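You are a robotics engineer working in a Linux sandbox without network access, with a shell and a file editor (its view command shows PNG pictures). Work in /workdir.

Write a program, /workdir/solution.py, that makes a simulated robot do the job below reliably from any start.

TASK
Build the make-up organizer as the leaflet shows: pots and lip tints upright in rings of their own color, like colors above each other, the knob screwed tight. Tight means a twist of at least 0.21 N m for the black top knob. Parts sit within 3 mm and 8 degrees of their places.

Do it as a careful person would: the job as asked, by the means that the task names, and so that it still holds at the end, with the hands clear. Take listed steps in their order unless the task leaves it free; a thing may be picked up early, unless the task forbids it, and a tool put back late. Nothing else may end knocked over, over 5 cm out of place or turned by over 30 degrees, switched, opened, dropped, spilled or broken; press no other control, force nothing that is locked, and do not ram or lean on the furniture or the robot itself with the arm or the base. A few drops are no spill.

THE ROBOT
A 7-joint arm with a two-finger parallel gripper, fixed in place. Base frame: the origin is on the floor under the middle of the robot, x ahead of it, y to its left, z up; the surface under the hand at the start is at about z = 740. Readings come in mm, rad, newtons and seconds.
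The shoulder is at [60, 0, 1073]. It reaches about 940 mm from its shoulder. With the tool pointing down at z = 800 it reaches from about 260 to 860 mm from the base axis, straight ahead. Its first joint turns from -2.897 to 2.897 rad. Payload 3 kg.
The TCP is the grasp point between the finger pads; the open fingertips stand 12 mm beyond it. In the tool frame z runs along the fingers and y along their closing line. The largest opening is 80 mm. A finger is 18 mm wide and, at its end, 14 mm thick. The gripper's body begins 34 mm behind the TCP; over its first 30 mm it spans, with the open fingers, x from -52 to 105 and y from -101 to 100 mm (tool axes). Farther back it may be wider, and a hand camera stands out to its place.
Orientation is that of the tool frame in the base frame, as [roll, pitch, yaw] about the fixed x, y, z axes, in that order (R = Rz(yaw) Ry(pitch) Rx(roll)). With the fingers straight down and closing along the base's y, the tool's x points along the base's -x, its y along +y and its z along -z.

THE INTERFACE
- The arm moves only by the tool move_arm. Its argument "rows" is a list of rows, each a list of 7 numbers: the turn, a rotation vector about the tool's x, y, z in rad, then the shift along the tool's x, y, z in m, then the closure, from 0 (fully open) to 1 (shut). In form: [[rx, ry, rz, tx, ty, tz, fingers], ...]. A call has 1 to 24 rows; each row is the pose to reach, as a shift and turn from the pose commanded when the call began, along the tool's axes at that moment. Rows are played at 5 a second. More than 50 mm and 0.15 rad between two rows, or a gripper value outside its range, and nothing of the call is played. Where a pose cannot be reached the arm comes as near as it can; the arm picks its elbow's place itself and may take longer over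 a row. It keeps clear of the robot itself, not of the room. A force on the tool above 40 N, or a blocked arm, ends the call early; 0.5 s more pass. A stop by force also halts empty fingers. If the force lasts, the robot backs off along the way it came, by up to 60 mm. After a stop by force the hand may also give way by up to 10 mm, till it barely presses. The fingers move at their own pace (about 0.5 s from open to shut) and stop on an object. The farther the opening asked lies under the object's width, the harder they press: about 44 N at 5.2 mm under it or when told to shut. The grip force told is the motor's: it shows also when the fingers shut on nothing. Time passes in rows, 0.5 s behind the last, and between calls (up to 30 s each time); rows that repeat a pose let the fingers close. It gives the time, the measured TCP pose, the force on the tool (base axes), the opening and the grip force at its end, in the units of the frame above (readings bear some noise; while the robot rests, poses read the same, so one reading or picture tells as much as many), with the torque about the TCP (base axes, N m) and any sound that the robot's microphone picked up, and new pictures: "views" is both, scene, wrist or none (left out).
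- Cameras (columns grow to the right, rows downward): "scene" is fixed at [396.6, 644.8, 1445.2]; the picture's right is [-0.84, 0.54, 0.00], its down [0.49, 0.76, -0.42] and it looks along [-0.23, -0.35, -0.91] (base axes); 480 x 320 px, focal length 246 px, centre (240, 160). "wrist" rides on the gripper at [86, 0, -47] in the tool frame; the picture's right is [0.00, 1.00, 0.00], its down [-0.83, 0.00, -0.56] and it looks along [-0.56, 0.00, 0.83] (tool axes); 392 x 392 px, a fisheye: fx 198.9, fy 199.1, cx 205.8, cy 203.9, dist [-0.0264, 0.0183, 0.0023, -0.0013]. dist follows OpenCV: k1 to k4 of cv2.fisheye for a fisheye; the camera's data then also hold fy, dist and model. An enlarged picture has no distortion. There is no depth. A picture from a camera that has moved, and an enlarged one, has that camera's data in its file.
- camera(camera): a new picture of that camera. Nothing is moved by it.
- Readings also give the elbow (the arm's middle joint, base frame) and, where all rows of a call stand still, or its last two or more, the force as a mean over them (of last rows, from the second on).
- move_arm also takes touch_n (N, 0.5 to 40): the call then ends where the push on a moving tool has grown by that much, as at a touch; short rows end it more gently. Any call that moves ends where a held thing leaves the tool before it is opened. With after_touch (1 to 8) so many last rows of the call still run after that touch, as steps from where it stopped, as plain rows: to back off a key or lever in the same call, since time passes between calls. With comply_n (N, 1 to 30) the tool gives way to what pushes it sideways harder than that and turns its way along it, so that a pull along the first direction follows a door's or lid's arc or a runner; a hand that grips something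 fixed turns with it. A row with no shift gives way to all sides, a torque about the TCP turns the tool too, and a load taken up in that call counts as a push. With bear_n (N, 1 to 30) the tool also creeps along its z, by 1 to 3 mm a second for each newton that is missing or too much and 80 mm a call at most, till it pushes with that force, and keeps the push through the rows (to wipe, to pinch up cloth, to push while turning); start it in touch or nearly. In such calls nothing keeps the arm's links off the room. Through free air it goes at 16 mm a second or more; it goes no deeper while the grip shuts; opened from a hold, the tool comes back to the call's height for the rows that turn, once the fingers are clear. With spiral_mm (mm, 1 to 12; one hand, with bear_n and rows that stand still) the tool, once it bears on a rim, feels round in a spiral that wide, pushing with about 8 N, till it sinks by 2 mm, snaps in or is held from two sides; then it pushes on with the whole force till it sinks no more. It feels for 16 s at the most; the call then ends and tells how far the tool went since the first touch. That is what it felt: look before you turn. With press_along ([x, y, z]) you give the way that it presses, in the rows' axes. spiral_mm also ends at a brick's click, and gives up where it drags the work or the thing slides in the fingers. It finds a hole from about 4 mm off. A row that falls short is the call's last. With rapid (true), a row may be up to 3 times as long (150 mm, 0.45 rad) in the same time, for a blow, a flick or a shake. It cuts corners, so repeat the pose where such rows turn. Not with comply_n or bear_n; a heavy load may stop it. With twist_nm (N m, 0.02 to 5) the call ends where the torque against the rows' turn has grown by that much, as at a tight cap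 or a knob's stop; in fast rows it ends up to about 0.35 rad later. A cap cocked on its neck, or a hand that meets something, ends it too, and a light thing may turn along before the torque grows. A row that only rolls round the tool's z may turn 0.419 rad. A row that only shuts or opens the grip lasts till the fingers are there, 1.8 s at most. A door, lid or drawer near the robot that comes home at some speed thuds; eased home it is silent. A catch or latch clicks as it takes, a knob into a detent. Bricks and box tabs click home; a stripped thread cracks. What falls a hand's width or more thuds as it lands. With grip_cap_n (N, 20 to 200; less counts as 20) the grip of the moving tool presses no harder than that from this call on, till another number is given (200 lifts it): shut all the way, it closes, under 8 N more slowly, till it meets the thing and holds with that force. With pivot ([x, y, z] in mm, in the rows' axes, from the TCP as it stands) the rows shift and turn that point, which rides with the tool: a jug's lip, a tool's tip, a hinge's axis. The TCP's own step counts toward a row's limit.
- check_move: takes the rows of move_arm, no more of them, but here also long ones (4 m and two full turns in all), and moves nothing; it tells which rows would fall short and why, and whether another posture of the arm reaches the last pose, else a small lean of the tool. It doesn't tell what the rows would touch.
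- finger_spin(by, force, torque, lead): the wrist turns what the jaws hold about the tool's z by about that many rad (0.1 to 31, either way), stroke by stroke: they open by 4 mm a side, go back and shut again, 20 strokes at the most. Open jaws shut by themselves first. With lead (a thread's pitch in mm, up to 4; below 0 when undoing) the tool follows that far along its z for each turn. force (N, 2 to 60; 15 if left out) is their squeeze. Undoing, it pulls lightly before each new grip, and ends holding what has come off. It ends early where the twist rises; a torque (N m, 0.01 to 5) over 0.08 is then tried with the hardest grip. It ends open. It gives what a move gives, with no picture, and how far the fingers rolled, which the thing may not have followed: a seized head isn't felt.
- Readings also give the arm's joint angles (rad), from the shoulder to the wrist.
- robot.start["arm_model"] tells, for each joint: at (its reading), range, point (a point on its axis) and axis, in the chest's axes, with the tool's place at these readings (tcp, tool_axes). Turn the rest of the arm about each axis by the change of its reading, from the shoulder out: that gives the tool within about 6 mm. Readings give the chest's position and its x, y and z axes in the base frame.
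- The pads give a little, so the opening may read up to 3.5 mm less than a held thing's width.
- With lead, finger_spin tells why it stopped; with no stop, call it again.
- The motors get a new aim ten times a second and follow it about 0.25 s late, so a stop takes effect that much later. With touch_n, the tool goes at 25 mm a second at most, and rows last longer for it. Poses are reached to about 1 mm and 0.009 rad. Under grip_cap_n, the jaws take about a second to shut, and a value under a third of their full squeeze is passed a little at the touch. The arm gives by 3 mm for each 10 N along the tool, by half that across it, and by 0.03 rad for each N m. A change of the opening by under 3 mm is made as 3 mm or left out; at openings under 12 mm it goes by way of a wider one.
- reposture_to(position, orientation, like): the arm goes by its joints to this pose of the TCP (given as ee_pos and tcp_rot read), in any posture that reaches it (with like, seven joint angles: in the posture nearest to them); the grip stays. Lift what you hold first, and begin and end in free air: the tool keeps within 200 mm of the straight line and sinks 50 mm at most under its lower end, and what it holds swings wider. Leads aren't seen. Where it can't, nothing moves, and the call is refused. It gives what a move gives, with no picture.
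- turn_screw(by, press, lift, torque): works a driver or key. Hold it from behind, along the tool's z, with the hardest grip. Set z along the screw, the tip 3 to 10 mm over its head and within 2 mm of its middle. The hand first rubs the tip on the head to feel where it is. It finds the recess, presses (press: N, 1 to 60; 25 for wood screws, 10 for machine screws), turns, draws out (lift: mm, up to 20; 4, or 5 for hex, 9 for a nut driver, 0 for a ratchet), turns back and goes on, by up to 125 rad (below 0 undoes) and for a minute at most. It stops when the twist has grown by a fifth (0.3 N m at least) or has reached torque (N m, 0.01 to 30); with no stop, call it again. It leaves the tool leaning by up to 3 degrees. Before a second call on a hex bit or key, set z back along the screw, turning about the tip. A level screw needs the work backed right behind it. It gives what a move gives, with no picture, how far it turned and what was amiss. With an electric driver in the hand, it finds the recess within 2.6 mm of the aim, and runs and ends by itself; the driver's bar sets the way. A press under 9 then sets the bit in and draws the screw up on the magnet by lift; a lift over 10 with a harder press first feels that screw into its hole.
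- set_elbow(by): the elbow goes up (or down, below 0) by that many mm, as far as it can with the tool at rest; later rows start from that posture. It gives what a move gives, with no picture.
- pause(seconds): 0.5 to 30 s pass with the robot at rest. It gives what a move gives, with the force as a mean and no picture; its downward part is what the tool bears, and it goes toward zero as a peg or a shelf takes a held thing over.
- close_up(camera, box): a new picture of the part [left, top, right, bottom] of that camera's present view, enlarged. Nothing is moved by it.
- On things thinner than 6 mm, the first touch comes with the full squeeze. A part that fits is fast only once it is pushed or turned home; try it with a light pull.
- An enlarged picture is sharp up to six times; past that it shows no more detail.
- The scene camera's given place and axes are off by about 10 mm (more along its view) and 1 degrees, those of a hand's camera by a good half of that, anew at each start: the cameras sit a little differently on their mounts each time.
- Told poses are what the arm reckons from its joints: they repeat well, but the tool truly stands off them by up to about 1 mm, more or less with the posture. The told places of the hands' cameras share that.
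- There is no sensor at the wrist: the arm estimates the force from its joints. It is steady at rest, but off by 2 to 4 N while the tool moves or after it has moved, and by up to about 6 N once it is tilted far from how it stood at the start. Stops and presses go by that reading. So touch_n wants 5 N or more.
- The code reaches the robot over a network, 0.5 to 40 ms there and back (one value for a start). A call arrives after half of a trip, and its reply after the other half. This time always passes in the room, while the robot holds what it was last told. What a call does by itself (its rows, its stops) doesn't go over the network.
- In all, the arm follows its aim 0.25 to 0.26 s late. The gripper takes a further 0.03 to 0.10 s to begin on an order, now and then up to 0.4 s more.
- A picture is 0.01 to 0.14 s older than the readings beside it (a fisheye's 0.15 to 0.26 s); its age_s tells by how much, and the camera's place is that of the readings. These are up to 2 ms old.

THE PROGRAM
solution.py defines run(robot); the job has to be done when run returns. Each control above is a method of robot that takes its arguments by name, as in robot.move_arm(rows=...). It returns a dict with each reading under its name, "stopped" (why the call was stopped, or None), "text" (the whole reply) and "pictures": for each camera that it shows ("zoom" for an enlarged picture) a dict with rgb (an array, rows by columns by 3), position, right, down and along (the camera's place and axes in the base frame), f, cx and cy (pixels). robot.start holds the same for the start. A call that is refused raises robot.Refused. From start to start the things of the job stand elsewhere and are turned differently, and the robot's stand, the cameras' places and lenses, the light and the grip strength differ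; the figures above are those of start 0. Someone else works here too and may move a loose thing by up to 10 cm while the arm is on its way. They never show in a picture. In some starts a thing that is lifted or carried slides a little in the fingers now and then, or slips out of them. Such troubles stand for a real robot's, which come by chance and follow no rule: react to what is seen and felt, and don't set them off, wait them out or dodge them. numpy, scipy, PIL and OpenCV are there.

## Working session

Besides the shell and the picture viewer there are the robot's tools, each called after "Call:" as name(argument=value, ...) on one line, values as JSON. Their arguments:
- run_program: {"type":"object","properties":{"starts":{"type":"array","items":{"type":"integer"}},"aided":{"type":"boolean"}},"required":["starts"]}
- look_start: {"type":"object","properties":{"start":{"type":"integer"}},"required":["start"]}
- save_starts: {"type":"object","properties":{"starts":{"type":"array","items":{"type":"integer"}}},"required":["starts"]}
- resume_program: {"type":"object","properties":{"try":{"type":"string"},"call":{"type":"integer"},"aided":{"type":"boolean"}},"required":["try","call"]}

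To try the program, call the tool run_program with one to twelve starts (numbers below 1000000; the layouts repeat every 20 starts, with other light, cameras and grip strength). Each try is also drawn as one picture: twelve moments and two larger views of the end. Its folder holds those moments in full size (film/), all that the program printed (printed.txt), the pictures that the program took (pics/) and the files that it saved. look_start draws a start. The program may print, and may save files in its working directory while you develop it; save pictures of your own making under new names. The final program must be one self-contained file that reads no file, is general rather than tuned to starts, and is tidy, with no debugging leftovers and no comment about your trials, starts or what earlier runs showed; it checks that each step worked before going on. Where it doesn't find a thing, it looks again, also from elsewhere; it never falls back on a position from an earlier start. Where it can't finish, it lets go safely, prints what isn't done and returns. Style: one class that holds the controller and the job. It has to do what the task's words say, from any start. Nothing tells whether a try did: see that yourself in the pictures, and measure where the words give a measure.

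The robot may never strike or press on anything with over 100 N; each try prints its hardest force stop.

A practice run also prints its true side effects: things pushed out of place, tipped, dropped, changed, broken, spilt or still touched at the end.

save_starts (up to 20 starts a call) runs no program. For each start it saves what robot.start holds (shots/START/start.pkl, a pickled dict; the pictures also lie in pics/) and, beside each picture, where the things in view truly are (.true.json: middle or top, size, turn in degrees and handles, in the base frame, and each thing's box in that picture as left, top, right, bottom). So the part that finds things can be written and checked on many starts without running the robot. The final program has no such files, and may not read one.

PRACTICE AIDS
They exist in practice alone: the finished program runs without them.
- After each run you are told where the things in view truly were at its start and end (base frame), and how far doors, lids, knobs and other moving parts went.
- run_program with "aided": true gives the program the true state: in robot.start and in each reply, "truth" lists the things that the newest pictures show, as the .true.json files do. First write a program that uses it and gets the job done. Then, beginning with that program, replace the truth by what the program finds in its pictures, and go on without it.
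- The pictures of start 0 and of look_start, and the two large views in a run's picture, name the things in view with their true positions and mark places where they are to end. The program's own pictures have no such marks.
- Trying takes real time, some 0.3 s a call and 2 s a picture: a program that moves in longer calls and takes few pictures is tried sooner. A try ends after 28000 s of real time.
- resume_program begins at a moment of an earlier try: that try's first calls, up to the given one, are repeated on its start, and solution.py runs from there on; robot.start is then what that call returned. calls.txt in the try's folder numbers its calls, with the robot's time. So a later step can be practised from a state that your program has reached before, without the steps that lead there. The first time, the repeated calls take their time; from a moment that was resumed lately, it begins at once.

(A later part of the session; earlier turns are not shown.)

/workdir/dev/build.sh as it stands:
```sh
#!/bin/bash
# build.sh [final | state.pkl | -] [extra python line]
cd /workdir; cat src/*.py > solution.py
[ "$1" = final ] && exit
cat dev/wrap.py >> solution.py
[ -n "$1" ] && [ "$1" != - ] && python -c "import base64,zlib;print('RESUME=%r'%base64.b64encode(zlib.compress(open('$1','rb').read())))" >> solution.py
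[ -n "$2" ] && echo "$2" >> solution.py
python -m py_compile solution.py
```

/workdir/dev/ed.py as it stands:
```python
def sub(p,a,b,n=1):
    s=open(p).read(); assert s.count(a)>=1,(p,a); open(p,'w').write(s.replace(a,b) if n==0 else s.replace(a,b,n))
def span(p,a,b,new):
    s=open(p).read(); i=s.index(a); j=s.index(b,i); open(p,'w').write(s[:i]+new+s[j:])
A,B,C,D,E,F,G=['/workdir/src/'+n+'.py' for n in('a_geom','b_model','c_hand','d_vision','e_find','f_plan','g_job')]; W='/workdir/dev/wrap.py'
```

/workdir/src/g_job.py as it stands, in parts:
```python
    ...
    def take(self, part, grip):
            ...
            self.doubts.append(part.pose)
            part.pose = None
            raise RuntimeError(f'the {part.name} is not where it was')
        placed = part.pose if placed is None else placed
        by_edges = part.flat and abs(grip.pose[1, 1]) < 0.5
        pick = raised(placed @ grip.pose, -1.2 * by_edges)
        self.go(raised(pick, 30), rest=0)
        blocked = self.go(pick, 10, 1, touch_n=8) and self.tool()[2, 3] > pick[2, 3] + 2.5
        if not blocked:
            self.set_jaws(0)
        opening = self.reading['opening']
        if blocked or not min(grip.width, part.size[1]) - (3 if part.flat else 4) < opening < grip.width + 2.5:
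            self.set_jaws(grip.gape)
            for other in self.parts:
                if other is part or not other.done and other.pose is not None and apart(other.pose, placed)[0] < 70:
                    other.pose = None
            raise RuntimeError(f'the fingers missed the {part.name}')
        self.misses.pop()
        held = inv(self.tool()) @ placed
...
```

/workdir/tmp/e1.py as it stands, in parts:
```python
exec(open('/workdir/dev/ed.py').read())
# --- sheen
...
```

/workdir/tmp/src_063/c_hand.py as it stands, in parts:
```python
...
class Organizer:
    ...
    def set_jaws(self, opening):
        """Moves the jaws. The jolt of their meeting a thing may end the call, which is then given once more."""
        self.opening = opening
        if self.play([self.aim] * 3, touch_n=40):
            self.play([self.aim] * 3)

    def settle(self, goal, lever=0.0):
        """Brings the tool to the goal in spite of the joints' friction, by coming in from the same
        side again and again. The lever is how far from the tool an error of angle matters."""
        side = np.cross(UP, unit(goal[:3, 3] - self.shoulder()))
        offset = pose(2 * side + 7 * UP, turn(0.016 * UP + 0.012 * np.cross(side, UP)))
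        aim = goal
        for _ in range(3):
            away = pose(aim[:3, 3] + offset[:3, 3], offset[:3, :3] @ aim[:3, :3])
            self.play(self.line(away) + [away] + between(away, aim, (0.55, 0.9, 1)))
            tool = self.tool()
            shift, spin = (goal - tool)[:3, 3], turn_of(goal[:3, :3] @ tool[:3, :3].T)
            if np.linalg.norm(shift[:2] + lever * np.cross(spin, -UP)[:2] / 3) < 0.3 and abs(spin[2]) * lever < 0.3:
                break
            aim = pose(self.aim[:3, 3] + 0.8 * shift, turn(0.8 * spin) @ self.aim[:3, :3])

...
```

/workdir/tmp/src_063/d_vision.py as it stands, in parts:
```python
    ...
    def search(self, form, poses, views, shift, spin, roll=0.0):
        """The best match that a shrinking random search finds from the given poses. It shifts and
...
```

```bash
cd /workdir; cat src/f_plan.py
```

```text
    # ------------------------------------------------------------ planning

    def ranked(self, tools, opening, solids, risks):
        """Yields the tool poses that leave room and lie in reach, each after its risk, the safer ones first."""
        points, least = hand_points(opening), 0.3 if self.held else 1.2
        tools, risks = tools[risks < np.inf], risks[risks < np.inf]
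        room = gaps(carry(tools, points[::11]), solids, 8).min(1) if len(tools) else risks
        tools, risks, room = tools[room > least], risks[room > least], room[room > least]
        if len(tools):
            margins = self.postures(tools)[1]
            risks = risks + 0.6 / margins.clip(0.1, 0.6)
            order = [k for k in np.argsort(risks + 7 / room) if margins[k] > least / 10]
            for some in (order[first:first + 40] for first in range(0, len(order), 40)):
                room = gaps(carry(tools[some], points), solids, 8).min(1)
                for risk, k in sorted((risks[k] + 7 / gap, k) for k, gap in zip(some, room) if gap > least):
                    yield risk, tools[k]

    @staticmethod
    def pinches(part, leans, axis):
        """Ways to hold a rail or divider across one of its axes: the width, tool poses, and the length of each hold."""
        x, y, z = part.pose[:3, axis]
        closing = yaw(np.arctan2(y, x)) @ turn([0, -np.clip(np.arcsin(z), -0.25, 0.25), 0])
        rotations = np.array([closing @ downward(side, lean) for side in (-np.pi / 2, np.pi / 2) for lean in leans])
        steps = [np.arange(3.75, part.size[0] / 2 - 2, 7.5), np.arange(5, 18, 0.75),
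                 part.size[2] / 2 + np.array([-9, -5, -3, -1, 1, 4])]
        spots = carry(part.pose, lattice(*[[0] if k == axis else np.r_[-s, s] for k, s in enumerate(steps)]))
        tools = pose(spots[:, None], rotations).reshape(-1, 4, 4)
        inside = (part.size / 2 - abs(carry(inv(part.pose) @ tools, PAD)) + 0.75) / 1.5
        hold = np.delete(inside, axis, 2).clip(0, 1).prod(2).mean(1) * 21
        firm = hold > (5 if axis == 1 else 0.45)
        return abs(closing[:, 0] @ part.pose[:3, :3]) @ part.size, tools[firm], hold[firm]

    @staticmethod
    def grasps(part, leans, ends=False, skew=0.0):
        """Ways to hold another part by its sides or its ends: the width, tool poses, and the length of each hold.
        Jaws that close askew turn the part square to them, and their hold counts for less."""
        centre, axis, (low, high) = part.pose[:3, 3], part.pose[:3, 2], part.stretch
        anchors = centre + np.linspace(low + 3, high - 3, int((high - low) / 6) + 1)[:, None] * axis
        if ends:
            closings, axis, anchors = [axis], UP, np.array([centre, centre + 4 * UP])
            low, high = 3 - part.width / 2, part.width / 2 - 3
        elif abs(axis[2]) < (0.97 if part.round else 0.995):
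            closings = [np.cross(axis, UP)]
        else:
            closings = [yaw(angle)[0] for angle in np.arange(12) * np.pi / 12] if part.round else part.pose[:3, :2].T
        rotations = np.array([downward(np.arctan2(y, x) + side + skew, lean) for x, y, _ in closings
                              for side in (-np.pi / 2, np.pi / 2) for lean in leans])
        depths = np.array([0.0, 3, 6, 8, 10])
        i, j, k = lattice(*[range(len(a)) for a in (rotations, anchors, depths)]).astype(int).T
        rotations, anchors = rotations[i], anchors[j]
        steps = np.arange(-20.0, 21)
        along = ((anchors - centre) @ axis)[:, None] + steps
        x, z = np.moveaxis(steps[:, None] * (axis @ rotations)[:, None, ::2], -1, 0)
        inset = np.min([9 - abs(x), 12 - z - depths[k, None], 9 + z + depths[k, None]], 0)
        hold = ((inset / 4).clip(0, 1) * (along >= low) * (along <= high)).sum(1)
        tools = pose(anchors - depths[k, None] * rotations[:, :, 2], rotations)
        worth = hold * np.exp(-2.5 * np.maximum(abs(skew), abs(rotations[:, :, 1] @ axis)))
        return part.size[2] if ends else part.width, tools[hold > 5], worth[hold > 5]

    def ways(self, part, stance, leans):
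        """The ways to hold the part from which it could be brought to the stance."""
        slopes = abs(part.pose[2, :3])
        if part.flat:
            axes = {'place': [1], 'stand': [0, 1], 'prop': [2], 'lie': [0, 2]}[stance]
            return [self.pinches(part, leans, axis) for axis in axes
                    if slopes[axis] < (0.75 if axis == 1 or stance == 'lie' else 0.3) and part.size[axis] < 75]
        if part is self.tier and stance == 'stand':
            return [self.grasps(part, leans, skew=skew) for skew in (0, -0.3, 0.3, -0.6, 0.6)]
        if stance != 'lie' or slopes[2] > 0.15:
            return [self.grasps(part, leans)]
        return [self.grasps(part, leans, ends, 0.38 * skew) for ends in range(1 + (part.size[2] < 50))
                for skew in sorted(range(-1 - ends, 2 + ends), key=abs)]

    def grips(self, part, stance):
        """The grips for which there is room round the part, each with its risk. In a tight spot the jaws open less."""
        leans = np.array([-6, -4, -2, -1, 0, 1, 2, 4, 6]) * 0.07 if stance == 'place' else np.arange(-8, 9) * 0.125
        grips = {}
        for width, tools, hold in self.ways(part, stance, leans):
            arms = (part.pose[:3, 3] - tools[:, :3, 3]) * (1, 1, 0)
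            risks = 60 / (hold.clip(0, 16) + 2) + np.linalg.norm(arms, axis=1) / 40 + 1.5 * tools[:, 2, 0] ** 2
            if part.flat:
                risks += ((arms * tools[:, :3, 0]).sum(1) + part.size[0] / 2 - 50).clip(0) / 30
            for miss in self.misses:
                risks += 5 * (np.linalg.norm((tools - miss)[:, :3] * (0, 40, 0, 1), axis=(1, 2)) < 12)
            points, fingers = hand_points(min(width + 7, 80)), hand_points(width + 4)[:-len(HAND_BODY):3]
            if len(tools):
                risks[gaps(carry(tools, fingers), self.obstacles(part), 2).min(1) < 0] = np.inf
            for spare, extra in ((12, 0), (6, 2), (24, 4)):
                gape = min(width + spare, 80)
                for risk, tool in self.ranked(tools, gape, self.obstacles(), risks + extra):
                    held = (inv(tool) @ part.pose)[:3] * (25, 25, 25, 0.5)
                    grip = Record(pose=inv(part.pose) @ tool, width=width, gape=gape, points=points, risk=risk)
                    grips.setdefault(tuple(np.round(held[:, 2 * part.round:]).ravel()), grip)
                if len(grips) > 40:
                    break
        return grips.values()

    def shoves(self, part, points, shift):
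        """The poses from which the shut fingers can push a rail or divider squarely along the shift."""
        way, centre = unit(shift), part.pose[:3, 3]
        if not part.flat or 0.1 < abs(way @ part.pose[:3, 0]) < 0.98:
            return []
        x, y, _ = centre + (((points - centre) @ way).min() - 18) * way
        spots = lattice([x], [y], points[:, 2].min() + np.array([13.5, 15.5]))
        tools = pose(spots[:, None], [downward(np.arctan2(way[1], way[0]) + side) for side in QUARTERS])
        return [tool for _, tool in self.ranked(tools.reshape(-1, 4, 4), 0, self.obstacles(), np.zeros(8))]

    def plan_drag(self, part):
        """A shift that leaves room to grip the part, the pose in which the shut fingers can stand behind it
        or press on it, and how far they are to rise from their first touch."""
        solids, points = self.obstacles(part), carry(part.pose, np.vstack([part.shape.skin, part.shape.points[::4]]))
        spots = carry(part.pose, np.outer((0, -0.2, 0.2, -0.4, 0.4), part.size * np.eye(3)[part.size.argmax()]))
        for spot in spots:
            spot[2] = points[np.linalg.norm((points - spot)[:, :2], axis=1) < 16, 2].max(initial=spot[2]) + 12
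        rotations = [downward(k * np.pi / 6, lean) for lean in (0, -0.13, 0.13) for k in range(12)]
        presses = pose(spots[:, None], rotations).reshape(-1, 4, 4)
        risks = np.repeat((0, 2, 2, 6, 6), len(rotations)) + 8 * abs(presses[:, 2, 0])
        presses = [] if part.wedged else [(tool, -3) for _, tool in self.ranked(presses, 0, solids, risks)]
        dragged = Record(**vars(part))
        if part.flat:
            face = part.pose[:3, 1]
            dragged.pose = pose(part.pose[:3, 3], swing(face, np.copysign(UP, face[2])) @ part.pose[:3, :3])
        ways = [way for stance in part.stances[1:] for way in self.ways(dragged, stance, [0])]
        least, fingers = min(gaps(points + 4 * UP, solids).min(), 2.2) - 0.7, hand_points(0)[::3]
        along = np.arctan2(*(spots[2] - spots[1])[1::-1])
        angles = sorted(range(24), key=lambda k: part.flat and k % 6 > 0)
        shifts = [length * yaw(along + k * np.pi / 12)[:, 0] for length, k in lattice((20, 40, 60, 85, 110), angles)]
        inside = carry(inv(self.base), part.pose[:3, 3])
        to_ring = carry(self.base, (*np.sign(inside[:2]) * POT_RING, inside[2])) - part.pose[:3, 3]
        first = [(4, to_ring)] if abs(inside[:2]).max() < 78 and np.linalg.norm(to_ring) > 2 else []
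        for spare, shift in (*first, *product((20, 10, 6), shifts)):
            path = np.linspace(0, 1, 13)[:, None, None] * shift
            if gaps(points + path + 4 * UP, solids).min() <= least or (points + shift)[:, 0].min() <= EDGE + 20:
                continue
            if any(next(self.ranked(pose(shift) @ tools, min(width + spare, 80), solids, 0 * hold), None)
                   for width, tools, hold in ways):
                for tool, rise in [(tool, 1.5) for tool in self.shoves(part, points, shift)] + presses:
                    room = gaps(carry(tool, fingers) + path + 5 * unit(path), solids).min()
                    if room > 1 and self.reachable(tool, pose(shift) @ tool):
                        return shift, tool, rise
        return None, None, None

    def places(self, part):
        """All poses in which the part would be in its place."""
        if part.flat:
            radius, angle = (81.15, np.pi / 2) if part.kind == 'rail' else (42.7, 0)
            first = pose((radius, 0, part.level), yaw(angle)) @ FLIPS
            places = np.vstack([self.base @ pose(rotation=yaw(side)) @ first for side in QUARTERS])
            for other in self.parts:
                if other.done and other.kind == part.kind and other is not part:
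                    places = places[np.linalg.norm(places[:, :2, 3] - other.pose[:2, 3], axis=1) > 10]
            return places
        middle, count = np.zeros(2), (72 if self.held else 24) if part.round else 1
        if part.kind == 'pot':
            middle = np.multiply(CORNERS[part.color], POT_RING)
        elif part.kind == 'tint':
            middle = carry(inv(self.base) @ self.tier.pose, [*np.multiply(CORNERS[part.color], TINT_RING), 0])[:2]
        return self.base @ pose((*middle, part.level), [yaw(angle) for angle in np.arange(count) * 2 * np.pi / count])

    def slots(self, part):
        """The poses in which a rail or divider would stand in a free slot of its holder."""
        slots = [pose((*at, part.size[2] / 2)) for at in HOLDERS.get(part.kind, ())]
        return [slot for slot in slots if gaps(carry(slot, part.shape.skin), self.loose_solids(part)).min() > 8]

    def pusher(self, rim, solids):
        """The tool pose from which the open fingers can push what is propped at this place of the rim, or None."""
        tools = rim @ pose((0, 44, TABLE + 13.5), [downward(side * np.pi / 2, side * 0.1) for side in (-1, 1)])
        for _, tool in self.ranked(tools, 50, solids[2:], np.zeros(2)):
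            if gaps(carry(pose(-30 * rim[:3, 1]) @ tool, hand_points(50)), solids[2:]).min() > 3:
                return tool
        return None

    def in_place(self, part):
        places = self.places(part)
        place = places[np.argmin([np.dot(apart(place, part.pose), (1, 30)) for place in places])]
        angle = np.arccos(min(part.pose[2, 2], 1)) if part.round else apart(place, part.pose)[1]
        return apart(place, part.pose)[0] < 2.7 and angle < (0.04 if part.kind == 'rail' else 0.1)

    def resting(self, part, grip, stance):
        """The risk and the tool pose of the safest way to let the part stand or lie at the origin.
        Where the fingers would meet the floor first, it may be let go from a little higher."""
        allowed = ((0, 2), (3, 25))[stance == 'lie'][self.held is not None]
        x, y, z = grip.pose[1 if part.flat and stance != 'stand' else 2, :3]
        lean = np.arctan2(x, -z) if abs(y) < 0.7 else np.pi / 2
        if part.flat or part.kind == 'collar' or stance == 'lie':
            lean = wrap(2 * lean + np.pi * (stance == 'lie' and not part.flat)) / 2
        elif stance == 'upend':
            lean = wrap(lean + np.pi)
        options = []
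        for share in (0, 0.35, 0.7, 1):
            slant = np.sign(lean) * min(abs(lean), share * part.slant / (1 + (stance == 'lie')))
            tool = pose(rotation=downward(0, lean - slant))
            placed = tool @ inv(grip.pose)
            tool[:3, 3] -= (*placed[:2, 3], carry(placed, part.shape.points)[:, 2].min())
            room = carry(tool, grip.points)[:, 2].min()
            fall = max(1.3 - room, 0)
            risk = 7 / min(room + fall, 8) + 6 * abs(slant) + abs(lean) + 4 * fall
            options.append((risk if fall <= allowed else np.inf, raised(tool, fall)))
        return min(options, key=lambda option: option[0])

    def berth(self, part, grip, stance):
        """The risk and the tool pose of the safest way to put the part in its place, or to stand
        or lay it on a free spot."""
        solids = self.obstacles(part)
        if stance == 'place':
            places = self.places(part)
            tools = places @ pose(rotation=yaw(part.round * np.arctan2(*grip.pose[:2, 1]))) @ grip.pose
            eyes = carry(tools, [CAMERA])[:, 0]
            hidden = [free_run(eye, np.array([(*place[:2, 3], part.level)]), solids)[0] < 1
                      for eye, place in zip(eyes, places)]
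            leans = np.arccos(-tools[:, 2, 2].clip(-1, 1))
            risks = np.where(leans < 1.6, 4 * leans + 2 * np.array(hidden), np.inf)
        elif stance == 'prop':
            risk, tool = self.resting(part, grip, stance)
            along, _, out = part.size / 2
            area = lattice(np.linspace(-along - 5, along + 5, 35), OVERHANG + np.linspace(-out, out + 15, 6), [0])
            free = gaps(carry(RIM, area), solids[2:], 30).min(1)
            good = [k for k in np.flatnonzero(free > 2) if self.pusher(RIM[k], solids) is not None]
            tools = (RIM[good, None] @ pose((0, OVERHANG, 0), [yaw(0), yaw(np.pi)]) @ tool).reshape(-1, 4, 4)
            risks = risk + np.repeat(10 / free[good] + np.linalg.norm(RIM[good, :3, 3] - part.seen, axis=1) / 400, 2)
        else:
            risk, tool = self.resting(part, grip, stance)
            spots = lattice(np.arange(-130, 131, 43), np.arange(-450, 451, 45), [0])
            board = beside(spots, np.array(BOARD_SOLIDS[1:2]))[:, 0]
            spots[:, 2] = TABLE * (board > 0)
            free = beside(spots, np.array(solids[2:])).min(1) - part.size.max() / 2
            good = (free > 25) & (abs(board) > part.size.max() / 2 + np.where(board > 0, 25, 4))
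            i, j = lattice(np.flatnonzero(good), range(12)).astype(int).T
            tools = pose(spots[i], np.array([yaw(angle) for angle in np.arange(12) * np.pi / 6])[j]) @ tool
            risks = risk + 100 / free[i].clip(1, 110) + np.linalg.norm(spots[i] - part.seen, axis=1) / 400
            if stance == 'lie' and part.round:
                home = (self.shoulder() - spots[i]) * (1, 1, 0)
                homeward = (tools[:, :3, :3] @ grip.pose[2, :3] * unit(home)).sum(1)
                risks += abs(np.linalg.norm(home, axis=1) - 560) / 80 - 3 * homeward
        risks = risks + 0.05 * np.linalg.norm(tools[:, :3, 0] - self.aim[:3, 0], axis=1)
        return next(self.ranked(tools, min(grip.width + 7, 80), solids, risks), (np.inf, None))

    def plan(self, part, stance):
        """The safest grip with which the part can be taken and brought to the stance, or None."""
        least = [(grip.risk + 1.9 + (0 if stance == 'place' else self.resting(part, grip, stance)[0]), grip)
                 for grip in self.grips(part, stance)]
        best, limit = None, np.inf
        for bound, grip in sorted(least, key=lambda entry: entry[0])[:500 if stance == 'place' else 25]:
            if bound >= limit:
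                break
            risk, tool = self.berth(part, grip, stance)
            if grip.risk + risk < limit and self.reachable(part.pose @ grip.pose, tool):
                best, limit = grip, grip.risk + risk - 0.3
        return best
```

```bash
cd /workdir
python - <<'EOF'
import glob,re,collections
c=collections.defaultdict(list)
for f in sorted(glob.glob('runs/0[3-6]*/log.txt')):
    plan=None
    for l in open(f):
        m=re.search(r'PLAN (?:\w+ )?(rail|divider|pot|tier|collar|knob|tint) (\w+) risk \S+ w(\S+) at (\[.*?\]) lean (\S+)',l)
        if m: plan=(m[1],m[2],round(float(m[3])),tuple(round(abs(float(v))) if i==0 else round(float(v)) for i,v in enumerate(m[4][1:-1].split())),abs(float(m[5])))
        m=re.search(r'took (\S+)',l)
        if m and plan: c[plan].append(float(m[1]))
for k,v in sorted(c.items()):
    if len(v)>=6: print(k,len(v),sorted(collections.Counter(v).items()))
EOF
grep -B4 -A1 "409 move_arm" runs/028_start12/log.txt | cut -c1-150; grep -B4 -A1 "173 move_arm" runs/062_start1035/log.txt | cut -c1-150; grep -l "hardest at" runs/0[3-6]*/log.txt | while read f; do echo $f $(grep -o "stops so far: [0-9]*, the hardest at [0-9]* N" $f | tail -1); done
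```

```text
('collar', 'place', 22, (0, 0, 10), 0.0) 39 [(19.6, 2), (19.7, 3), (19.8, 6), (19.9, 4), (20.0, 1), (20.1, 1), (20.5, 1), (20.7, 4), (20.8, 6), (20.9, 5), (21.0, 4), (21.1, 2)]
('collar', 'stand', 22, (4, 0, 9), 0.25) 10 [(19.4, 2), (19.5, 2), (19.6, 3), (19.7, 1), (19.8, 2)]
('divider', 'place', 5, (4, 0, 18), 0.0) 39 [(4.0, 1), (4.1, 1), (4.2, 4), (4.3, 7), (4.4, 11), (4.5, 8), (4.9, 1), (5.0, 4), (5.1, 2)]
('divider', 'place', 5, (16, 0, 20), 0.14) 20 [(4.2, 5), (4.3, 3), (4.4, 3), (4.5, 3), (4.6, 1), (4.9, 1), (5.0, 3), (5.1, 1)]
('divider', 'place', 5, (17, 0, 19), 0.07) 128 [(4.0, 2), (4.1, 4), (4.2, 20), (4.3, 22), (4.4, 33), (4.5, 19), (4.6, 12), (4.7, 1), (4.9, 5), (5.0, 7), (5.1, 2), (5.2, 1)]
('divider', 'place', 5, (19, 0, 18), 0.0) 19 [(4.0, 1), (4.1, 3), (4.2, 3), (4.3, 3), (4.4, 3), (4.5, 5), (5.0, 1)]
('knob', 'place', 30, (0, 0, 6), 0.0) 31 [(28.0, 1), (28.2, 2), (28.3, 3), (28.4, 2), (28.5, 5), (28.6, 1), (28.7, 3), (28.8, 2), (29.0, 4), (29.1, 3), (29.2, 2), (29.3, 1), (29.4, 2)]
('knob', 'place', 30, (0, 0, 6), 0.07) 10 [(28.3, 1), (28.6, 2), (28.7, 1), (28.8, 3), (29.1, 1), (29.2, 1), (29.4, 1)]
('pot', 'place', 40, (0, 0, 16), 0.07) 10 [(38.2, 1), (38.3, 2), (38.5, 4), (38.6, 2), (38.7, 1)]
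('pot', 'place', 40, (1, 0, 12), 0.14) 92 [(38.7, 8), (38.8, 21), (38.9, 31), (39.0, 13), (39.1, 16), (39.2, 2), (39.3, 1)]
('pot', 'place', 40, (1, 0, 16), 0.14) 6 [(38.1, 1), (38.4, 3), (38.5, 1), (38.7, 1)]
('pot', 'place', 40, (2, 0, 12), 0.14) 22 [(38.7, 1), (38.8, 8), (38.9, 6), (39.0, 4), (39.1, 2), (39.3, 1)]
('pot', 'place', 40, (2, 0, 15), 0.14) 12 [(38.4, 1), (38.5, 3), (38.6, 3), (38.8, 2), (38.9, 1), (39.0, 2)]
('pot', 'place', 40, (3, 0, 14), 0.28) 10 [(38.5, 1), (38.7, 1), (38.8, 3), (38.9, 2), (39.0, 1), (39.1, 1), (39.3, 1)]
('pot', 'place', 40, (5, 0, 14), 0.42) 51 [(38.4, 1), (38.6, 6), (38.7, 5), (38.8, 16), (38.9, 14), (39.0, 4), (39.1, 3), (39.2, 1), (39.3, 1)]
('pot', 'stand', 40, (6, 0, 8), 0.37) 6 [(38.9, 1), (39.0, 4), (39.2, 1)]
('pot', 'stand', 40, (6, 0, 10), 0.25) 6 [(38.6, 1), (38.8, 1), (38.9, 3), (39.2, 1)]
('rail', 'lie', 30, (26, 0, 12), 0.0) 40 [(29.1, 40)]
('rail', 'place', 5, (30, 0, 19), 0.28) 73 [(4.1, 1), (4.2, 2), (4.4, 4), (4.5, 5), (4.6, 4), (4.7, 1), (4.8, 1), (4.9, 10), (5.0, 25), (5.1, 19), (5.2, 1)]
('rail', 'place', 5, (41, 0, 14), 0.0) 129 [(4.0, 6), (4.1, 22), (4.2, 52), (4.3, 14), (4.4, 17), (4.5, 12), (4.6, 4), (4.7, 2)]
('tier', 'place', 33, (0, 0, 10), 0.0) 53 [(32.5, 1), (32.6, 2), (32.8, 4), (32.9, 10), (33.0, 11), (33.1, 6), (33.2, 12), (33.3, 6), (33.4, 1)]
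('tint', 'place', 19, (0, 0, 9), 0.0) 131 [(18.5, 7), (18.6, 10), (18.7, 32), (18.8, 21), (18.9, 57), (19.0, 4)]
('tint', 'place', 19, (0, 0, 11), 0.0) 6 [(18.6, 1), (18.9, 5)]
('tint', 'place', 19, (0, 0, 15), 0.0) 6 [(18.6, 1), (18.7, 1), (18.8, 1), (18.9, 3)]
('tint', 'place', 19, (1, 0, 12), 0.14) 8 [(18.6, 1), (18.7, 1), (18.8, 2), (18.9, 4)]
('tint', 'place', 19, (1, 0, 14), 0.07) 16 [(18.5, 2), (18.6, 1), (18.7, 2), (18.8, 8), (18.9, 3)]
('tint', 'place', 19, (1, 0, 20), 0.07) 8 [(18.6, 2), (18.7, 1), (18.8, 1), (18.9, 4)]
('tint', 'stand', 19, (26, 0, 8), 0.0) 18 [(17.3, 3), (17.4, 4), (17.5, 3), (17.6, 4), (17.7, 3), (17.8, 1)]
 402 t918 PLAN walnut rail stand none 0.0s
 402 t918 PLAN walnut rail prop none 0.0s
 403 t918 PLAN walnut rail lie risk 23.6 w30.393070433094266 at [-26.2   3.1  12.2] lean -0.00 head -0 5.4s
 406 t941 confirm walnut rail ok sup 0.60 match 0.80 d [ 0.1  1.7 -0. ] 2
   [409 move_arm] stopped in row 1: the force on the tool passed its limit at 40 N (the readings are from after the stop); the commanded pose is now t
 409 t944 !! TROUBLE RuntimeError('a move was cut short: stopped in row 1: the force on the tool passed its limit at 40 N (the readings are from after
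 168 t305 hover place [-81.   0.  29.] lean 0.00 head 90
 168 t305 align sup 0.76 [-0.3  0.7  0.3] [ 1. -0.  2.]
 171 t310 settle 3 [-0.  -0.  -0.7] [0. 2. 6.]
 172 t313 height [-0.  -0.1  0.2] F [1.2 0.8 1.5] M [-0.18 -0.01  0.02]
   [173 move_arm] stopped in row 1: the force on the tool passed its limit at 40 N (the readings are from after the stop); the commanded pose is now t
 176 t317 confirm walnut rail ok sup 0.71 match -0.32 d [ 0.7  2.1 -0. ] 2
runs/031_start134/log.txt stops so far: 1, the hardest at 40 N
runs/035_start162/log.txt stops so far: 7, the hardest at 52 N
runs/038_start163/log.txt stops so far: 1, the hardest at 46 N
runs/062_start1049/log.txt stops so far: 1, the hardest at 49 N
runs/063_start1035/log.txt stops so far: 1, the hardest at 40 N
runs/064_start1023/log.txt stops so far: 1, the hardest at 150 N
```

```bash
cd /workdir; cat > solution.py <<'EOF'
def run(robot):
    for openings in ([17.3] * 2, [0] * 3):
        r = robot.move_arm(rows=[[0, 0, 0, 0, 0, 0, 1 - o / 80] for o in openings], views='none', touch_n=40)
        print(openings, r['stopped'], r['opening'], r['ee_pos'])
EOF
```

```text
(no output)
```

Call:
resume_program(try="064_start1023", call=282, aided=true)

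```text
start 1023: the program ran to its end; ended at 571 s after 2 calls; force stops 0; side effects: mo divider is still touched; picture: runs/067_start1023/film.png
truly, at the start (base frame, mm): long side rail middle [262.0, 544.0, 767.0], turned 45.0 degrees; white divider middle [152.0, 435.0, 775.0], turned 45.0 degrees; long side rail middle [286.0, 520.0, 767.0], turned 45.0 degrees; white divider middle [177.0, 410.0, 775.0], turned 45.0 degrees; long side rail middle [311.0, 495.0, 767.0], turned 45.0 degrees; white divider middle [202.0, 385.0, 775.0], turned 45.0 degrees; long side rail middle [336.0, 470.0, 767.0], turned 45.0 degrees; white divider middle [226.0, 361.0, 775.0], turned 45.0 degrees; red blush pot middle [434.0, 1.0, 760.0], turned -37.0 degrees; pink blush pot middle [448.0, 126.0, 768.0], turned -62.0 degrees; orange blush pot middle [594.0, 66.0, 756.0], turned -155.0 degrees; purple blush pot middle [467.0, 191.0, 768.0], turned -45.0 degrees; round upper tier middle [608.0, 231.0, 763.0], turned -59.0 degrees; brass collar middle [509.0, 451.0, 750.0], turned -47.0 degrees; red lip tint middle [134.0, 325.0, 775.0], turned -18.0 degrees; pink lip tint middle [310.0, 135.0, 749.0], turned -53.0 degrees
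truly, at the end (base frame, mm): long side rail middle [335.0, 264.0, 781.0], turned 135.0 degrees; white divider middle [152.0, 435.0, 775.0], turned 45.0 degrees; long side rail middle [450.0, 264.0, 781.0], turned 45.0 degrees; white divider middle [177.0, 410.0, 775.0], turned 45.0 degrees; long side rail middle [336.0, 379.0, 781.0], turned -135.0 degrees; white divider middle [202.0, 385.0, 775.0], turned 45.0 degrees; long side rail middle [451.0, 379.0, 781.0], turned 135.0 degrees; white divider middle [226.0, 360.0, 775.0], turned 44.0 degrees; red blush pot middle [434.0, 1.0, 760.0], turned -37.0 degrees; pink blush pot middle [448.0, 126.0, 768.0], turned -62.0 degrees; orange blush pot middle [594.0, 66.0, 756.0], turned -155.0 degrees; purple blush pot middle [467.0, 191.0, 768.0], turned -45.0 degrees; round upper tier middle [608.0, 230.0, 763.0], turned -59.0 degrees; brass collar middle [75.0, 577.0, 747.0], turned -142.0 degrees; red lip tint middle [134.0, 325.0, 775.0], turned -18.0 degrees; orange lip tint middle [412.0, 167.0, 787.0], turned -147.0 degrees
[17.3, 17.3] None 17.3 [239.6, 373.8, 792.8]
[0, 0, 0] None 4.6 [239.3, 373.5, 793.0]
```

```bash
cd /workdir; cat > solution.py <<'EOF'
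import re, numpy as np, collections
from scipy.spatial.transform import Rotation
def run(robot):
    gape = 17.3
    g = np.random.default_rng(1)
    R = Rotation.from_euler('xyz', robot.start['tcp_rot']).as_matrix()
    home = np.array(robot.start['ee_pos']); at = np.zeros(3)
    out = open('scan.txt', 'w')
    def call(rows, **k):
        r = robot.move_arm(rows=[[0, 0, 0, *(np.array(d) / 1000), 1 - o / 80] for d, o in rows], views='none', **k)
        m = re.search(r'at (\d+) N', r['stopped'] or '')
        return r, (int(m.group(1)) if m else 8 if r['stopped'] else 0)
    Z = np.zeros(3); up = R[2]; tiny = np.array([0.03, 0, 0])
    count = collections.Counter(); bias = 0
    for i in range(240):
        method = ('direct', 'two', 'two4')[i % 3]
        dz = g.uniform(-.6, .6)
        goal = np.array([g.uniform(-1, 1), g.uniform(-1.5, 1.5), 0]); goal += up * (dz - bias - goal @ up)
        d = goal - at
        _, f0 = call([(Z, gape)])
        a, fa = call([(d + 6 * up, gape), (d + 2 * up, gape), (d, gape), (d, gape)]); at = goal
        bias += 0.3 * (a['ee_pos'][2] - home[2] - dz)
        os = {'direct': [0, 0, 0], 'two': [6, 6, 0, 0], 'two4': [4.5, 4.5, 0, 0]}[method]
        b, f = call([(tiny * (k + 1), o) for k, o in enumerate(os)], touch_n=8); at = at + tiny * len(os)
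        jump = np.subtract(b['ee_pos'], a['ee_pos'])
        print(f"{i} {method} z{a['ee_pos'][2]} {((a['ee_pos']-home)@R).round(1)} f{f0}/{fa}/{f} jump{jump.round(1)} o{b['opening']}", file=out)
        count[method, f] += 1
        if f or fa or f0:
            at = (b['ee_pos'] - home) @ R
    call([(Z, gape)])
    print(count)
    out.close()
EOF
```

```text
(no output)
```

Call:
resume_program(try="064_start1023", call=282, aided=true)

```text
start 1023: the program ran to its end; ended at 1461 s after 721 calls; force stops 0; side effects: none; picture: runs/068_start1023/film.png
truly, at the start (base frame, mm): long side rail middle [262.0, 544.0, 767.0], turned 45.0 degrees; white divider middle [152.0, 435.0, 775.0], turned 45.0 degrees; long side rail middle [286.0, 520.0, 767.0], turned 45.0 degrees; white divider middle [177.0, 410.0, 775.0], turned 45.0 degrees; long side rail middle [311.0, 495.0, 767.0], turned 45.0 degrees; white divider middle [202.0, 385.0, 775.0], turned 45.0 degrees; long side rail middle [336.0, 470.0, 767.0], turned 45.0 degrees; white divider middle [226.0, 361.0, 775.0], turned 45.0 degrees; red blush pot middle [434.0, 1.0, 760.0], turned -37.0 degrees; pink blush pot middle [448.0, 126.0, 768.0], turned -62.0 degrees; orange blush pot middle [594.0, 66.0, 756.0], turned -155.0 degrees; purple blush pot middle [467.0, 191.0, 768.0], turned -45.0 degrees; round upper tier middle [608.0, 231.0, 763.0], turned -59.0 degrees; brass collar middle [509.0, 451.0, 750.0], turned -47.0 degrees; red lip tint middle [134.0, 325.0, 775.0], turned -18.0 degrees; pink lip tint middle [310.0, 135.0, 749.0], turned -53.0 degrees
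truly, at the end (base frame, mm): long side rail middle [336.0, 263.0, 781.0], turned 135.0 degrees; white divider middle [152.0, 435.0, 775.0], turned 45.0 degrees; long side rail middle [450.0, 264.0, 781.0], turned 45.0 degrees; white divider middle [177.0, 410.0, 775.0], turned 45.0 degrees; long side rail middle [336.0, 379.0, 781.0], turned -135.0 degrees; white divider middle [202.0, 385.0, 775.0], turned 45.0 degrees; long side rail middle [451.0, 378.0, 781.0], turned 135.0 degrees; white divider middle [219.0, 351.0, 775.0], turned 45.0 degrees; red blush pot middle [434.0, 1.0, 760.0], turned -37.0 degrees; pink blush pot middle [449.0, 126.0, 768.0], turned -62.0 degrees; orange blush pot middle [594.0, 66.0, 756.0], turned -155.0 degrees; purple blush pot middle [467.0, 191.0, 768.0], turned -45.0 degrees; round upper tier middle [608.0, 230.0, 763.0], turned -59.0 degrees; brass collar middle [75.0, 577.0, 747.0], turned -142.0 degrees; red lip tint middle [134.0, 325.0, 775.0], turned -18.0 degrees; orange lip tint middle [412.0, 167.0, 787.0], turned -147.0 degrees
Counter({('two4', 0): 80, ('direct', 0): 76, ('two', 0): 74, ('two', 8): 6, ('direct', 8): 4})
```

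```bash
cd /workdir; grep -v "f0/0/0" runs/068_start1023/scan.txt | head -30; head -20 runs/068_start1023/scan.txt
```

```text
9 direct z792.4 [-0.9  1.1  0.4] f0/0/8 jump[-0.5  0.4  0. ] o5.0
13 two z792.0 [0.3 1.8 0.7] f0/0/8 jump[-0.7  0.6  0.2] o5.0
15 direct z792.3 [-0.4  1.4  0.5] f0/0/8 jump[-0.5  0.4  0. ] o5.0
18 direct z792.6 [-0.5  1.8  0.2] f0/0/8 jump[-0.7  0.3  0.3] o5.0
28 two z792.7 [-0.6  1.6  0.1] f0/0/8 jump[-0.4  0.3  0. ] o5.0
58 two z792.8 [-0.  -1.6 -0.1] f0/0/8 jump[ 0.4 -0.5 -0.1] o5.0
87 direct z793.0 [-0.8 -1.6 -0.2] f0/0/8 jump[ 0.5 -0.3  0.1] o5.0
94 two z793.1 [-0.  -2.3 -0.4] f0/0/8 jump[ 0.4 -0.5  0. ] o5.0
178 two z792.3 [-0.3  1.5  0.4] f0/0/8 jump[-0.5  0.4  0.2] o5.0
196 two z792.9 [ 0.2  1.8 -0.2] f0/0/8 jump[-0.5  0.5  0.1] o5.0
0 direct z792.3 [ 0.9 -0.9  0.3] f0/0/0 jump[0. 0. 0.] o5.0
1 two z793.3 [-0.4 -0.4 -0.6] f0/0/0 jump[0.1 0.  0. ] o4.6
2 two4 z793.1 [-0.3 -0.3 -0.4] f0/0/0 jump[0.1 0.  0.1] o4.6
3 direct z792.4 [0.3 0.1 0.3] f0/0/0 jump[ 0.   0.  -0.1] o5.0
4 two z792.2 [ 0.8 -0.8  0.4] f0/0/0 jump[ 0.  -0.1  0. ] o5.0
5 two4 z793.0 [-0.7 -0.5 -0.2] f0/0/0 jump[0.  0.1 0.1] o5.0
6 direct z792.5 [-0.1  0.6  0.2] f0/0/0 jump[0.  0.1 0.1] o5.0
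7 two z792.5 [0.  1.3 0.2] f0/0/0 jump[-0.5  0.3  0. ] o5.0
8 two4 z793.1 [ 0.4 -0.  -0.5] f0/0/0 jump[0. 0. 0.] o5.0
9 direct z792.4 [-0.9  1.1  0.4] f0/0/8 jump[-0.5  0.4  0. ] o5.0
10 two z792.5 [-0.9  0.9  0.3] f0/0/0 jump[-0.3  0.3  0.1] o5.0
11 two4 z792.9 [ 0.3  1.9 -0.2] f0/0/0 jump[-1.   0.5  0. ] o5.0
12 direct z792.2 [0.3 0.5 0.5] f0/0/0 jump[-0.1  0.1  0. ] o5.0
13 two z792.0 [0.3 1.8 0.7] f0/0/8 jump[-0.7  0.6  0.2] o5.0
14 two4 z793.3 [-0.2  1.6 -0.6] f0/0/0 jump[-0.4  0.2  0.2] o4.3
15 direct z792.3 [-0.4  1.4  0.5] f0/0/8 jump[-0.5  0.4  0. ] o5.0
16 two z792.5 [0.3 0.7 0.2] f0/0/0 jump[-0.1  0.2  0.1] o5.0
17 two4 z793.1 [-0.9  1.4 -0.3] f0/0/0 jump[0.2 0.5 0.3] o4.6
18 direct z792.6 [-0.5  1.8  0.2] f0/0/8 jump[-0.7  0.3  0.3] o5.0
19 two z792.8 [ 0.5  0.6 -0.2] f0/0/0 jump[0. 0. 0.] o5.0
```

```bash
cd /workdir
python - <<'EOF'
exec(open('/workdir/dev/ed.py').read())
sub(G,"""        if not blocked:
            self.set_jaws(0)
""","""        if not blocked:
            self.squeeze(grip.width)
""")
sub(C,"""    def settle(self, goal""",'''    def squeeze(self, width):
        """Lets the jaws come softly to rest on a thing of that width before they press it hard."""
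        self.set_jaws(width - 0.5)
        self.set_jaws(0)

    def settle(self, goal''')
EOF
grep -h finger_spin runs/038_start163/log.txt runs/062_start1049/log.txt | sed -E "s/\(the readings[^|]*//; s/stopped: .*//" | cut -c1-200; echo; for r in runs/064_*/ runs/062_*/; do echo $r; grep -h -E "finger_spin|it sank" $r/log.txt | sed -E "s/.*\| \((\[[^]]*\]).*(rolled: [0-9.]*).*/\1 \2/; s/.*\| \((\[[^]]*\]).*/\1/" | tr '\n' ';' | cut -c1-260; echo; done
```

```text
   [775 finger_spin] None | None | ([392.9, 321.6, 876.6], '0]]; fingers rolled: 18.85; strokes: 7')
   [776 finger_spin] None | None | ([392.7, 321.4, 874.4], '0]]; fingers rolled: 15.533; strokes: 6')
   [777 finger_spin] the twist at the wrist rose to the torque asked for | None | ([392.9, 321.4, 873.8], '0]]; fingers rolled: 3.211; strokes: 4; 
   [778 finger_spin] the force on the tool passed its limit at 46 N | None | ([389.7, 320.7, 873.6], 'so far: 1, the hardest at 46 N; 
   [779 finger_spin] the twist at the wrist rose to the torque asked for | None | ([388.8, 320.7, 873.9], '0]]; stops so far: 1, the hardest at 46 N; fingers rolled: 0.017; strokes: 2; 
   [399 finger_spin] None | None | ([427.7, 427.8, 876.2], '0]]; fingers rolled: 19.199; strokes: 7')
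   [400 finger_spin] None | None | ([427.9, 426.8, 873.9], '0]]; fingers rolled: 15.708; strokes: 6')
   [401 finger_spin] the twist at the wrist rose to the torque asked for | None | ([427.5, 427.6, 873.1], '0]]; fingers rolled: 3.648; strokes: 4; 
   [402 finger_spin] the force on the tool passed its limit at 49 N | None | ([426.6, 427.4, 873.0], ' far: 1, the hardest at 49 N; 
   [403 finger_spin] the twist at the wrist rose to the torque asked for | None | ([426.9, 428.7, 872.9], '0]]; stops so far: 1, the hardest at 49 N; fingers rolled: 0.017; strokes: 2; 

runs/064_start1002/
[392.3, 463.3, 874.5] rolled: 19.722;[392.2, 463.4, 873.7] rolled: 15.708;[390.9, 463.0, 873.1] rolled: 2.356;[390.1, 462.9, 873.2] rolled: 0.017;

runs/064_start1006/
[357.2, 427.1, 876.0] rolled: 19.548;[356.5, 427.0, 874.1] rolled: 15.708;[356.9, 427.4, 873.6] rolled: 2.356;[357.6, 427.5, 873.5] rolled: 0.017;

runs/064_start1023/
[393.9, 322.1, 878.1];[392.8, 321.5, 873.9] rolled: 18.85;[392.2, 322.2, 871.5] rolled: 15.708;[392.6, 321.8, 871.3] rolled: 3.665;[392.6, 321.3, 871.4] rolled: 0.017;

runs/064_start1024/
[654.1, -100.3, 876.1] rolled: 19.373;[653.7, -100.3, 874.9] rolled: 15.708;[653.5, -100.5, 874.6] rolled: 3.211;[653.3, -100.5, 874.6] rolled: 0.035;

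runs/064_start1044/
[653.8, -98.1, 858.6];[654.9, -98.5, 875.2] rolled: 19.373;[654.8, -98.6, 873.4] rolled: 15.708;[654.7, -98.1, 873.3] rolled: 2.548;[654.6, -98.0, 873.4] rolled: 0.035;

runs/064_start1119/
[393.1, 463.2, 874.7] rolled: 19.373;[392.1, 463.4, 872.2] rolled: 15.708;[392.5, 462.5, 871.9] rolled: 3.211;[392.4, 462.2, 872.1] rolled: 0.035;

runs/062_start1022/
[393.0, 463.0, 875.0] rolled: 19.548;[392.8, 462.8, 873.4] rolled: 15.708;[392.6, 462.8, 873.0] rolled: 2.775;[392.5, 462.8, 873.0] rolled: 0.017;

runs/062_start1024/
[655.9, -100.6, 862.2];[654.5, -100.9, 876.5] rolled: 19.199;[654.5, -100.8, 874.8] rolled: 15.708;[654.6, -100.7, 874.5] rolled: 3.211;[654.7, -100.6, 874.5] rolled: 0.017;

runs/062_start1035/

runs/062_start1049/
[427.7, 427.8, 876.2] rolled: 19.199;[427.9, 426.8, 873.9] rolled: 15.708;[427.5, 427.6, 873.1] rolled: 3.648;[426.6, 427.4, 873.0] rolled: 0.017;[426.9, 428.7, 872.9] rolled: 0.017;

runs/062_start1057/
[498.7, 497.9, 875.1] rolled: 19.199;[499.1, 499.1, 873.6] rolled: 15.708;[498.3, 498.3, 873.0] rolled: 2.374;[498.7, 498.2, 873.1] rolled: 0.0;

runs/062_start1114/
[463.0, 462.6, 875.5] rolled: 19.199;[462.9, 462.3, 872.9] rolled: 15.708;[462.8, 462.8, 872.3] rolled: 3.211;[462.8, 462.8, 872.4] rolled: 0.017;
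```

```bash
cd /workdir; python - <<'EOF'
import glob,re,collections
c=collections.Counter()
for f in sorted(glob.glob('runs/0[2-6]*/log.txt')):
    if int(f[5:8])<27: continue
    s=[]
    for l in open(f):
        if 'finger_spin]' in l:
            m=re.search(r'rolled: (-?[\d.]+)',l)
            s.append(('T' if 'twist at the wrist rose' in l.split('|')[0] else 'F' if 'force' in l.split('|')[0] else '-' if 'None' in l.split('|')[0] else l.split('|')[0])+(str(round(float(m[1]),1)) if m else '?'))
    if s:
        key=' '.join(x[0] if x[0]!='T' else 'T0' if float(x[1:])<0.1 else 'T' for x in s)
        c[key]+=1
        if key!='- - T T0': print(f,s)
print(c)
EOF
```

```text
runs/031_start133/log.txt ['-19.5', '-15.7', 'T2.4', 'T1.0']
runs/032_start127/log.txt ['-19.0', '-15.7', 'T2.5', 'T0.1']
runs/034_start148/log.txt ['-19.2', '-15.7', 'T2.4', 'T0.2']
runs/035_start161/log.txt ['-19.4', '-15.7', 'T3.2', 'T0.4']
runs/038_start163/log.txt ['-18.9', '-15.5', 'T3.2', 'F0.0', 'T0.0']
runs/045_start231/log.txt ['-19.0', '-15.7', 'T3.6', 'T0.5']
runs/048_start240/log.txt ['-19.5', '-15.7', 'T2.8', 'T1.0']
runs/062_start1049/log.txt ['-19.2', '-15.7', 'T3.6', 'F0.0', 'T0.0']
Counter({'- - T T0': 43, '- - T T': 6, '- - T F T0': 2})
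```

```bash
cd /workdir; dev/build.sh final; cp -r src tmp/src_069; awk 'length>120{print FILENAME": "FNR}' solution.py; wc -l solution.py; python -m pyflakes solution.py 2>&1 | head; grep -n -i -E "start [0-9]|trial|run [0-9]|debug|truth|open\(|pickle|TODO" solution.py; cat src/a_geom.py | head -60; grep -n "^class \|^def " solution.py | wc -l
```

```text
1751 solution.py
python3.13: No module named pyflakes
"""Builds the make-up organizer: rails, dividers, pots, tier, collar, knob and lip tints.

Lengths are in mm, angles in rad. The job is planned in the site frame: its origin lies on the
work board under the middle of the organizer, x points away from the robot and z up.
"""
from contextlib import suppress
from itertools import product
from types import SimpleNamespace as Record

import cv2
import numpy as np
from scipy import ndimage
from scipy.spatial.transform import Rotation

UP = np.array([0.0, 0.0, 1.0])


# ---------------------------------------------------------------- geometry

def pose(position=(0, 0, 0), rotation=np.eye(3)):
    """One pose, or many."""
    matrix = np.zeros(np.broadcast_shapes(np.shape(position)[:-1], np.shape(rotation)[:-2]) + (4, 4))
    matrix[..., :3, :3], matrix[..., :3, 3], matrix[..., 3, 3] = rotation, position, 1
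    return matrix


def turn(vector):
    return Rotation.from_rotvec(vector).as_matrix()


def turn_of(rotation):
    return Rotation.from_matrix(rotation).as_rotvec()


def yaw(angle):
    c, s = np.cos(angle), np.sin(angle)
    return np.array([[c, -s, 0], [s, c, 0], [0, 0, 1]])


def nudge(x):
    """The pose for six numbers: a shift and a rotation vector."""
    return pose(x[:3], turn(x[3:6]))


def inv(matrix):
    return pose(-matrix[:3, 3] @ matrix[:3, :3], matrix[:3, :3].T)


def carry(matrix, points):
    """The points as moved by a pose, or by each of many poses."""
    moved = np.asarray(points) @ np.swapaxes(matrix[..., :3, :3], -1, -2)
    return moved + (matrix[:3, 3] if matrix.ndim == 2 else matrix[..., None, :3, 3])


def unit(vector):
    return vector / np.maximum(np.linalg.norm(vector, axis=-1, keepdims=True), 1e-9)


def wrap(angle, middle=0.0):
    return (angle - middle + np.pi) % (2 * np.pi) + middle - np.pi
36
```

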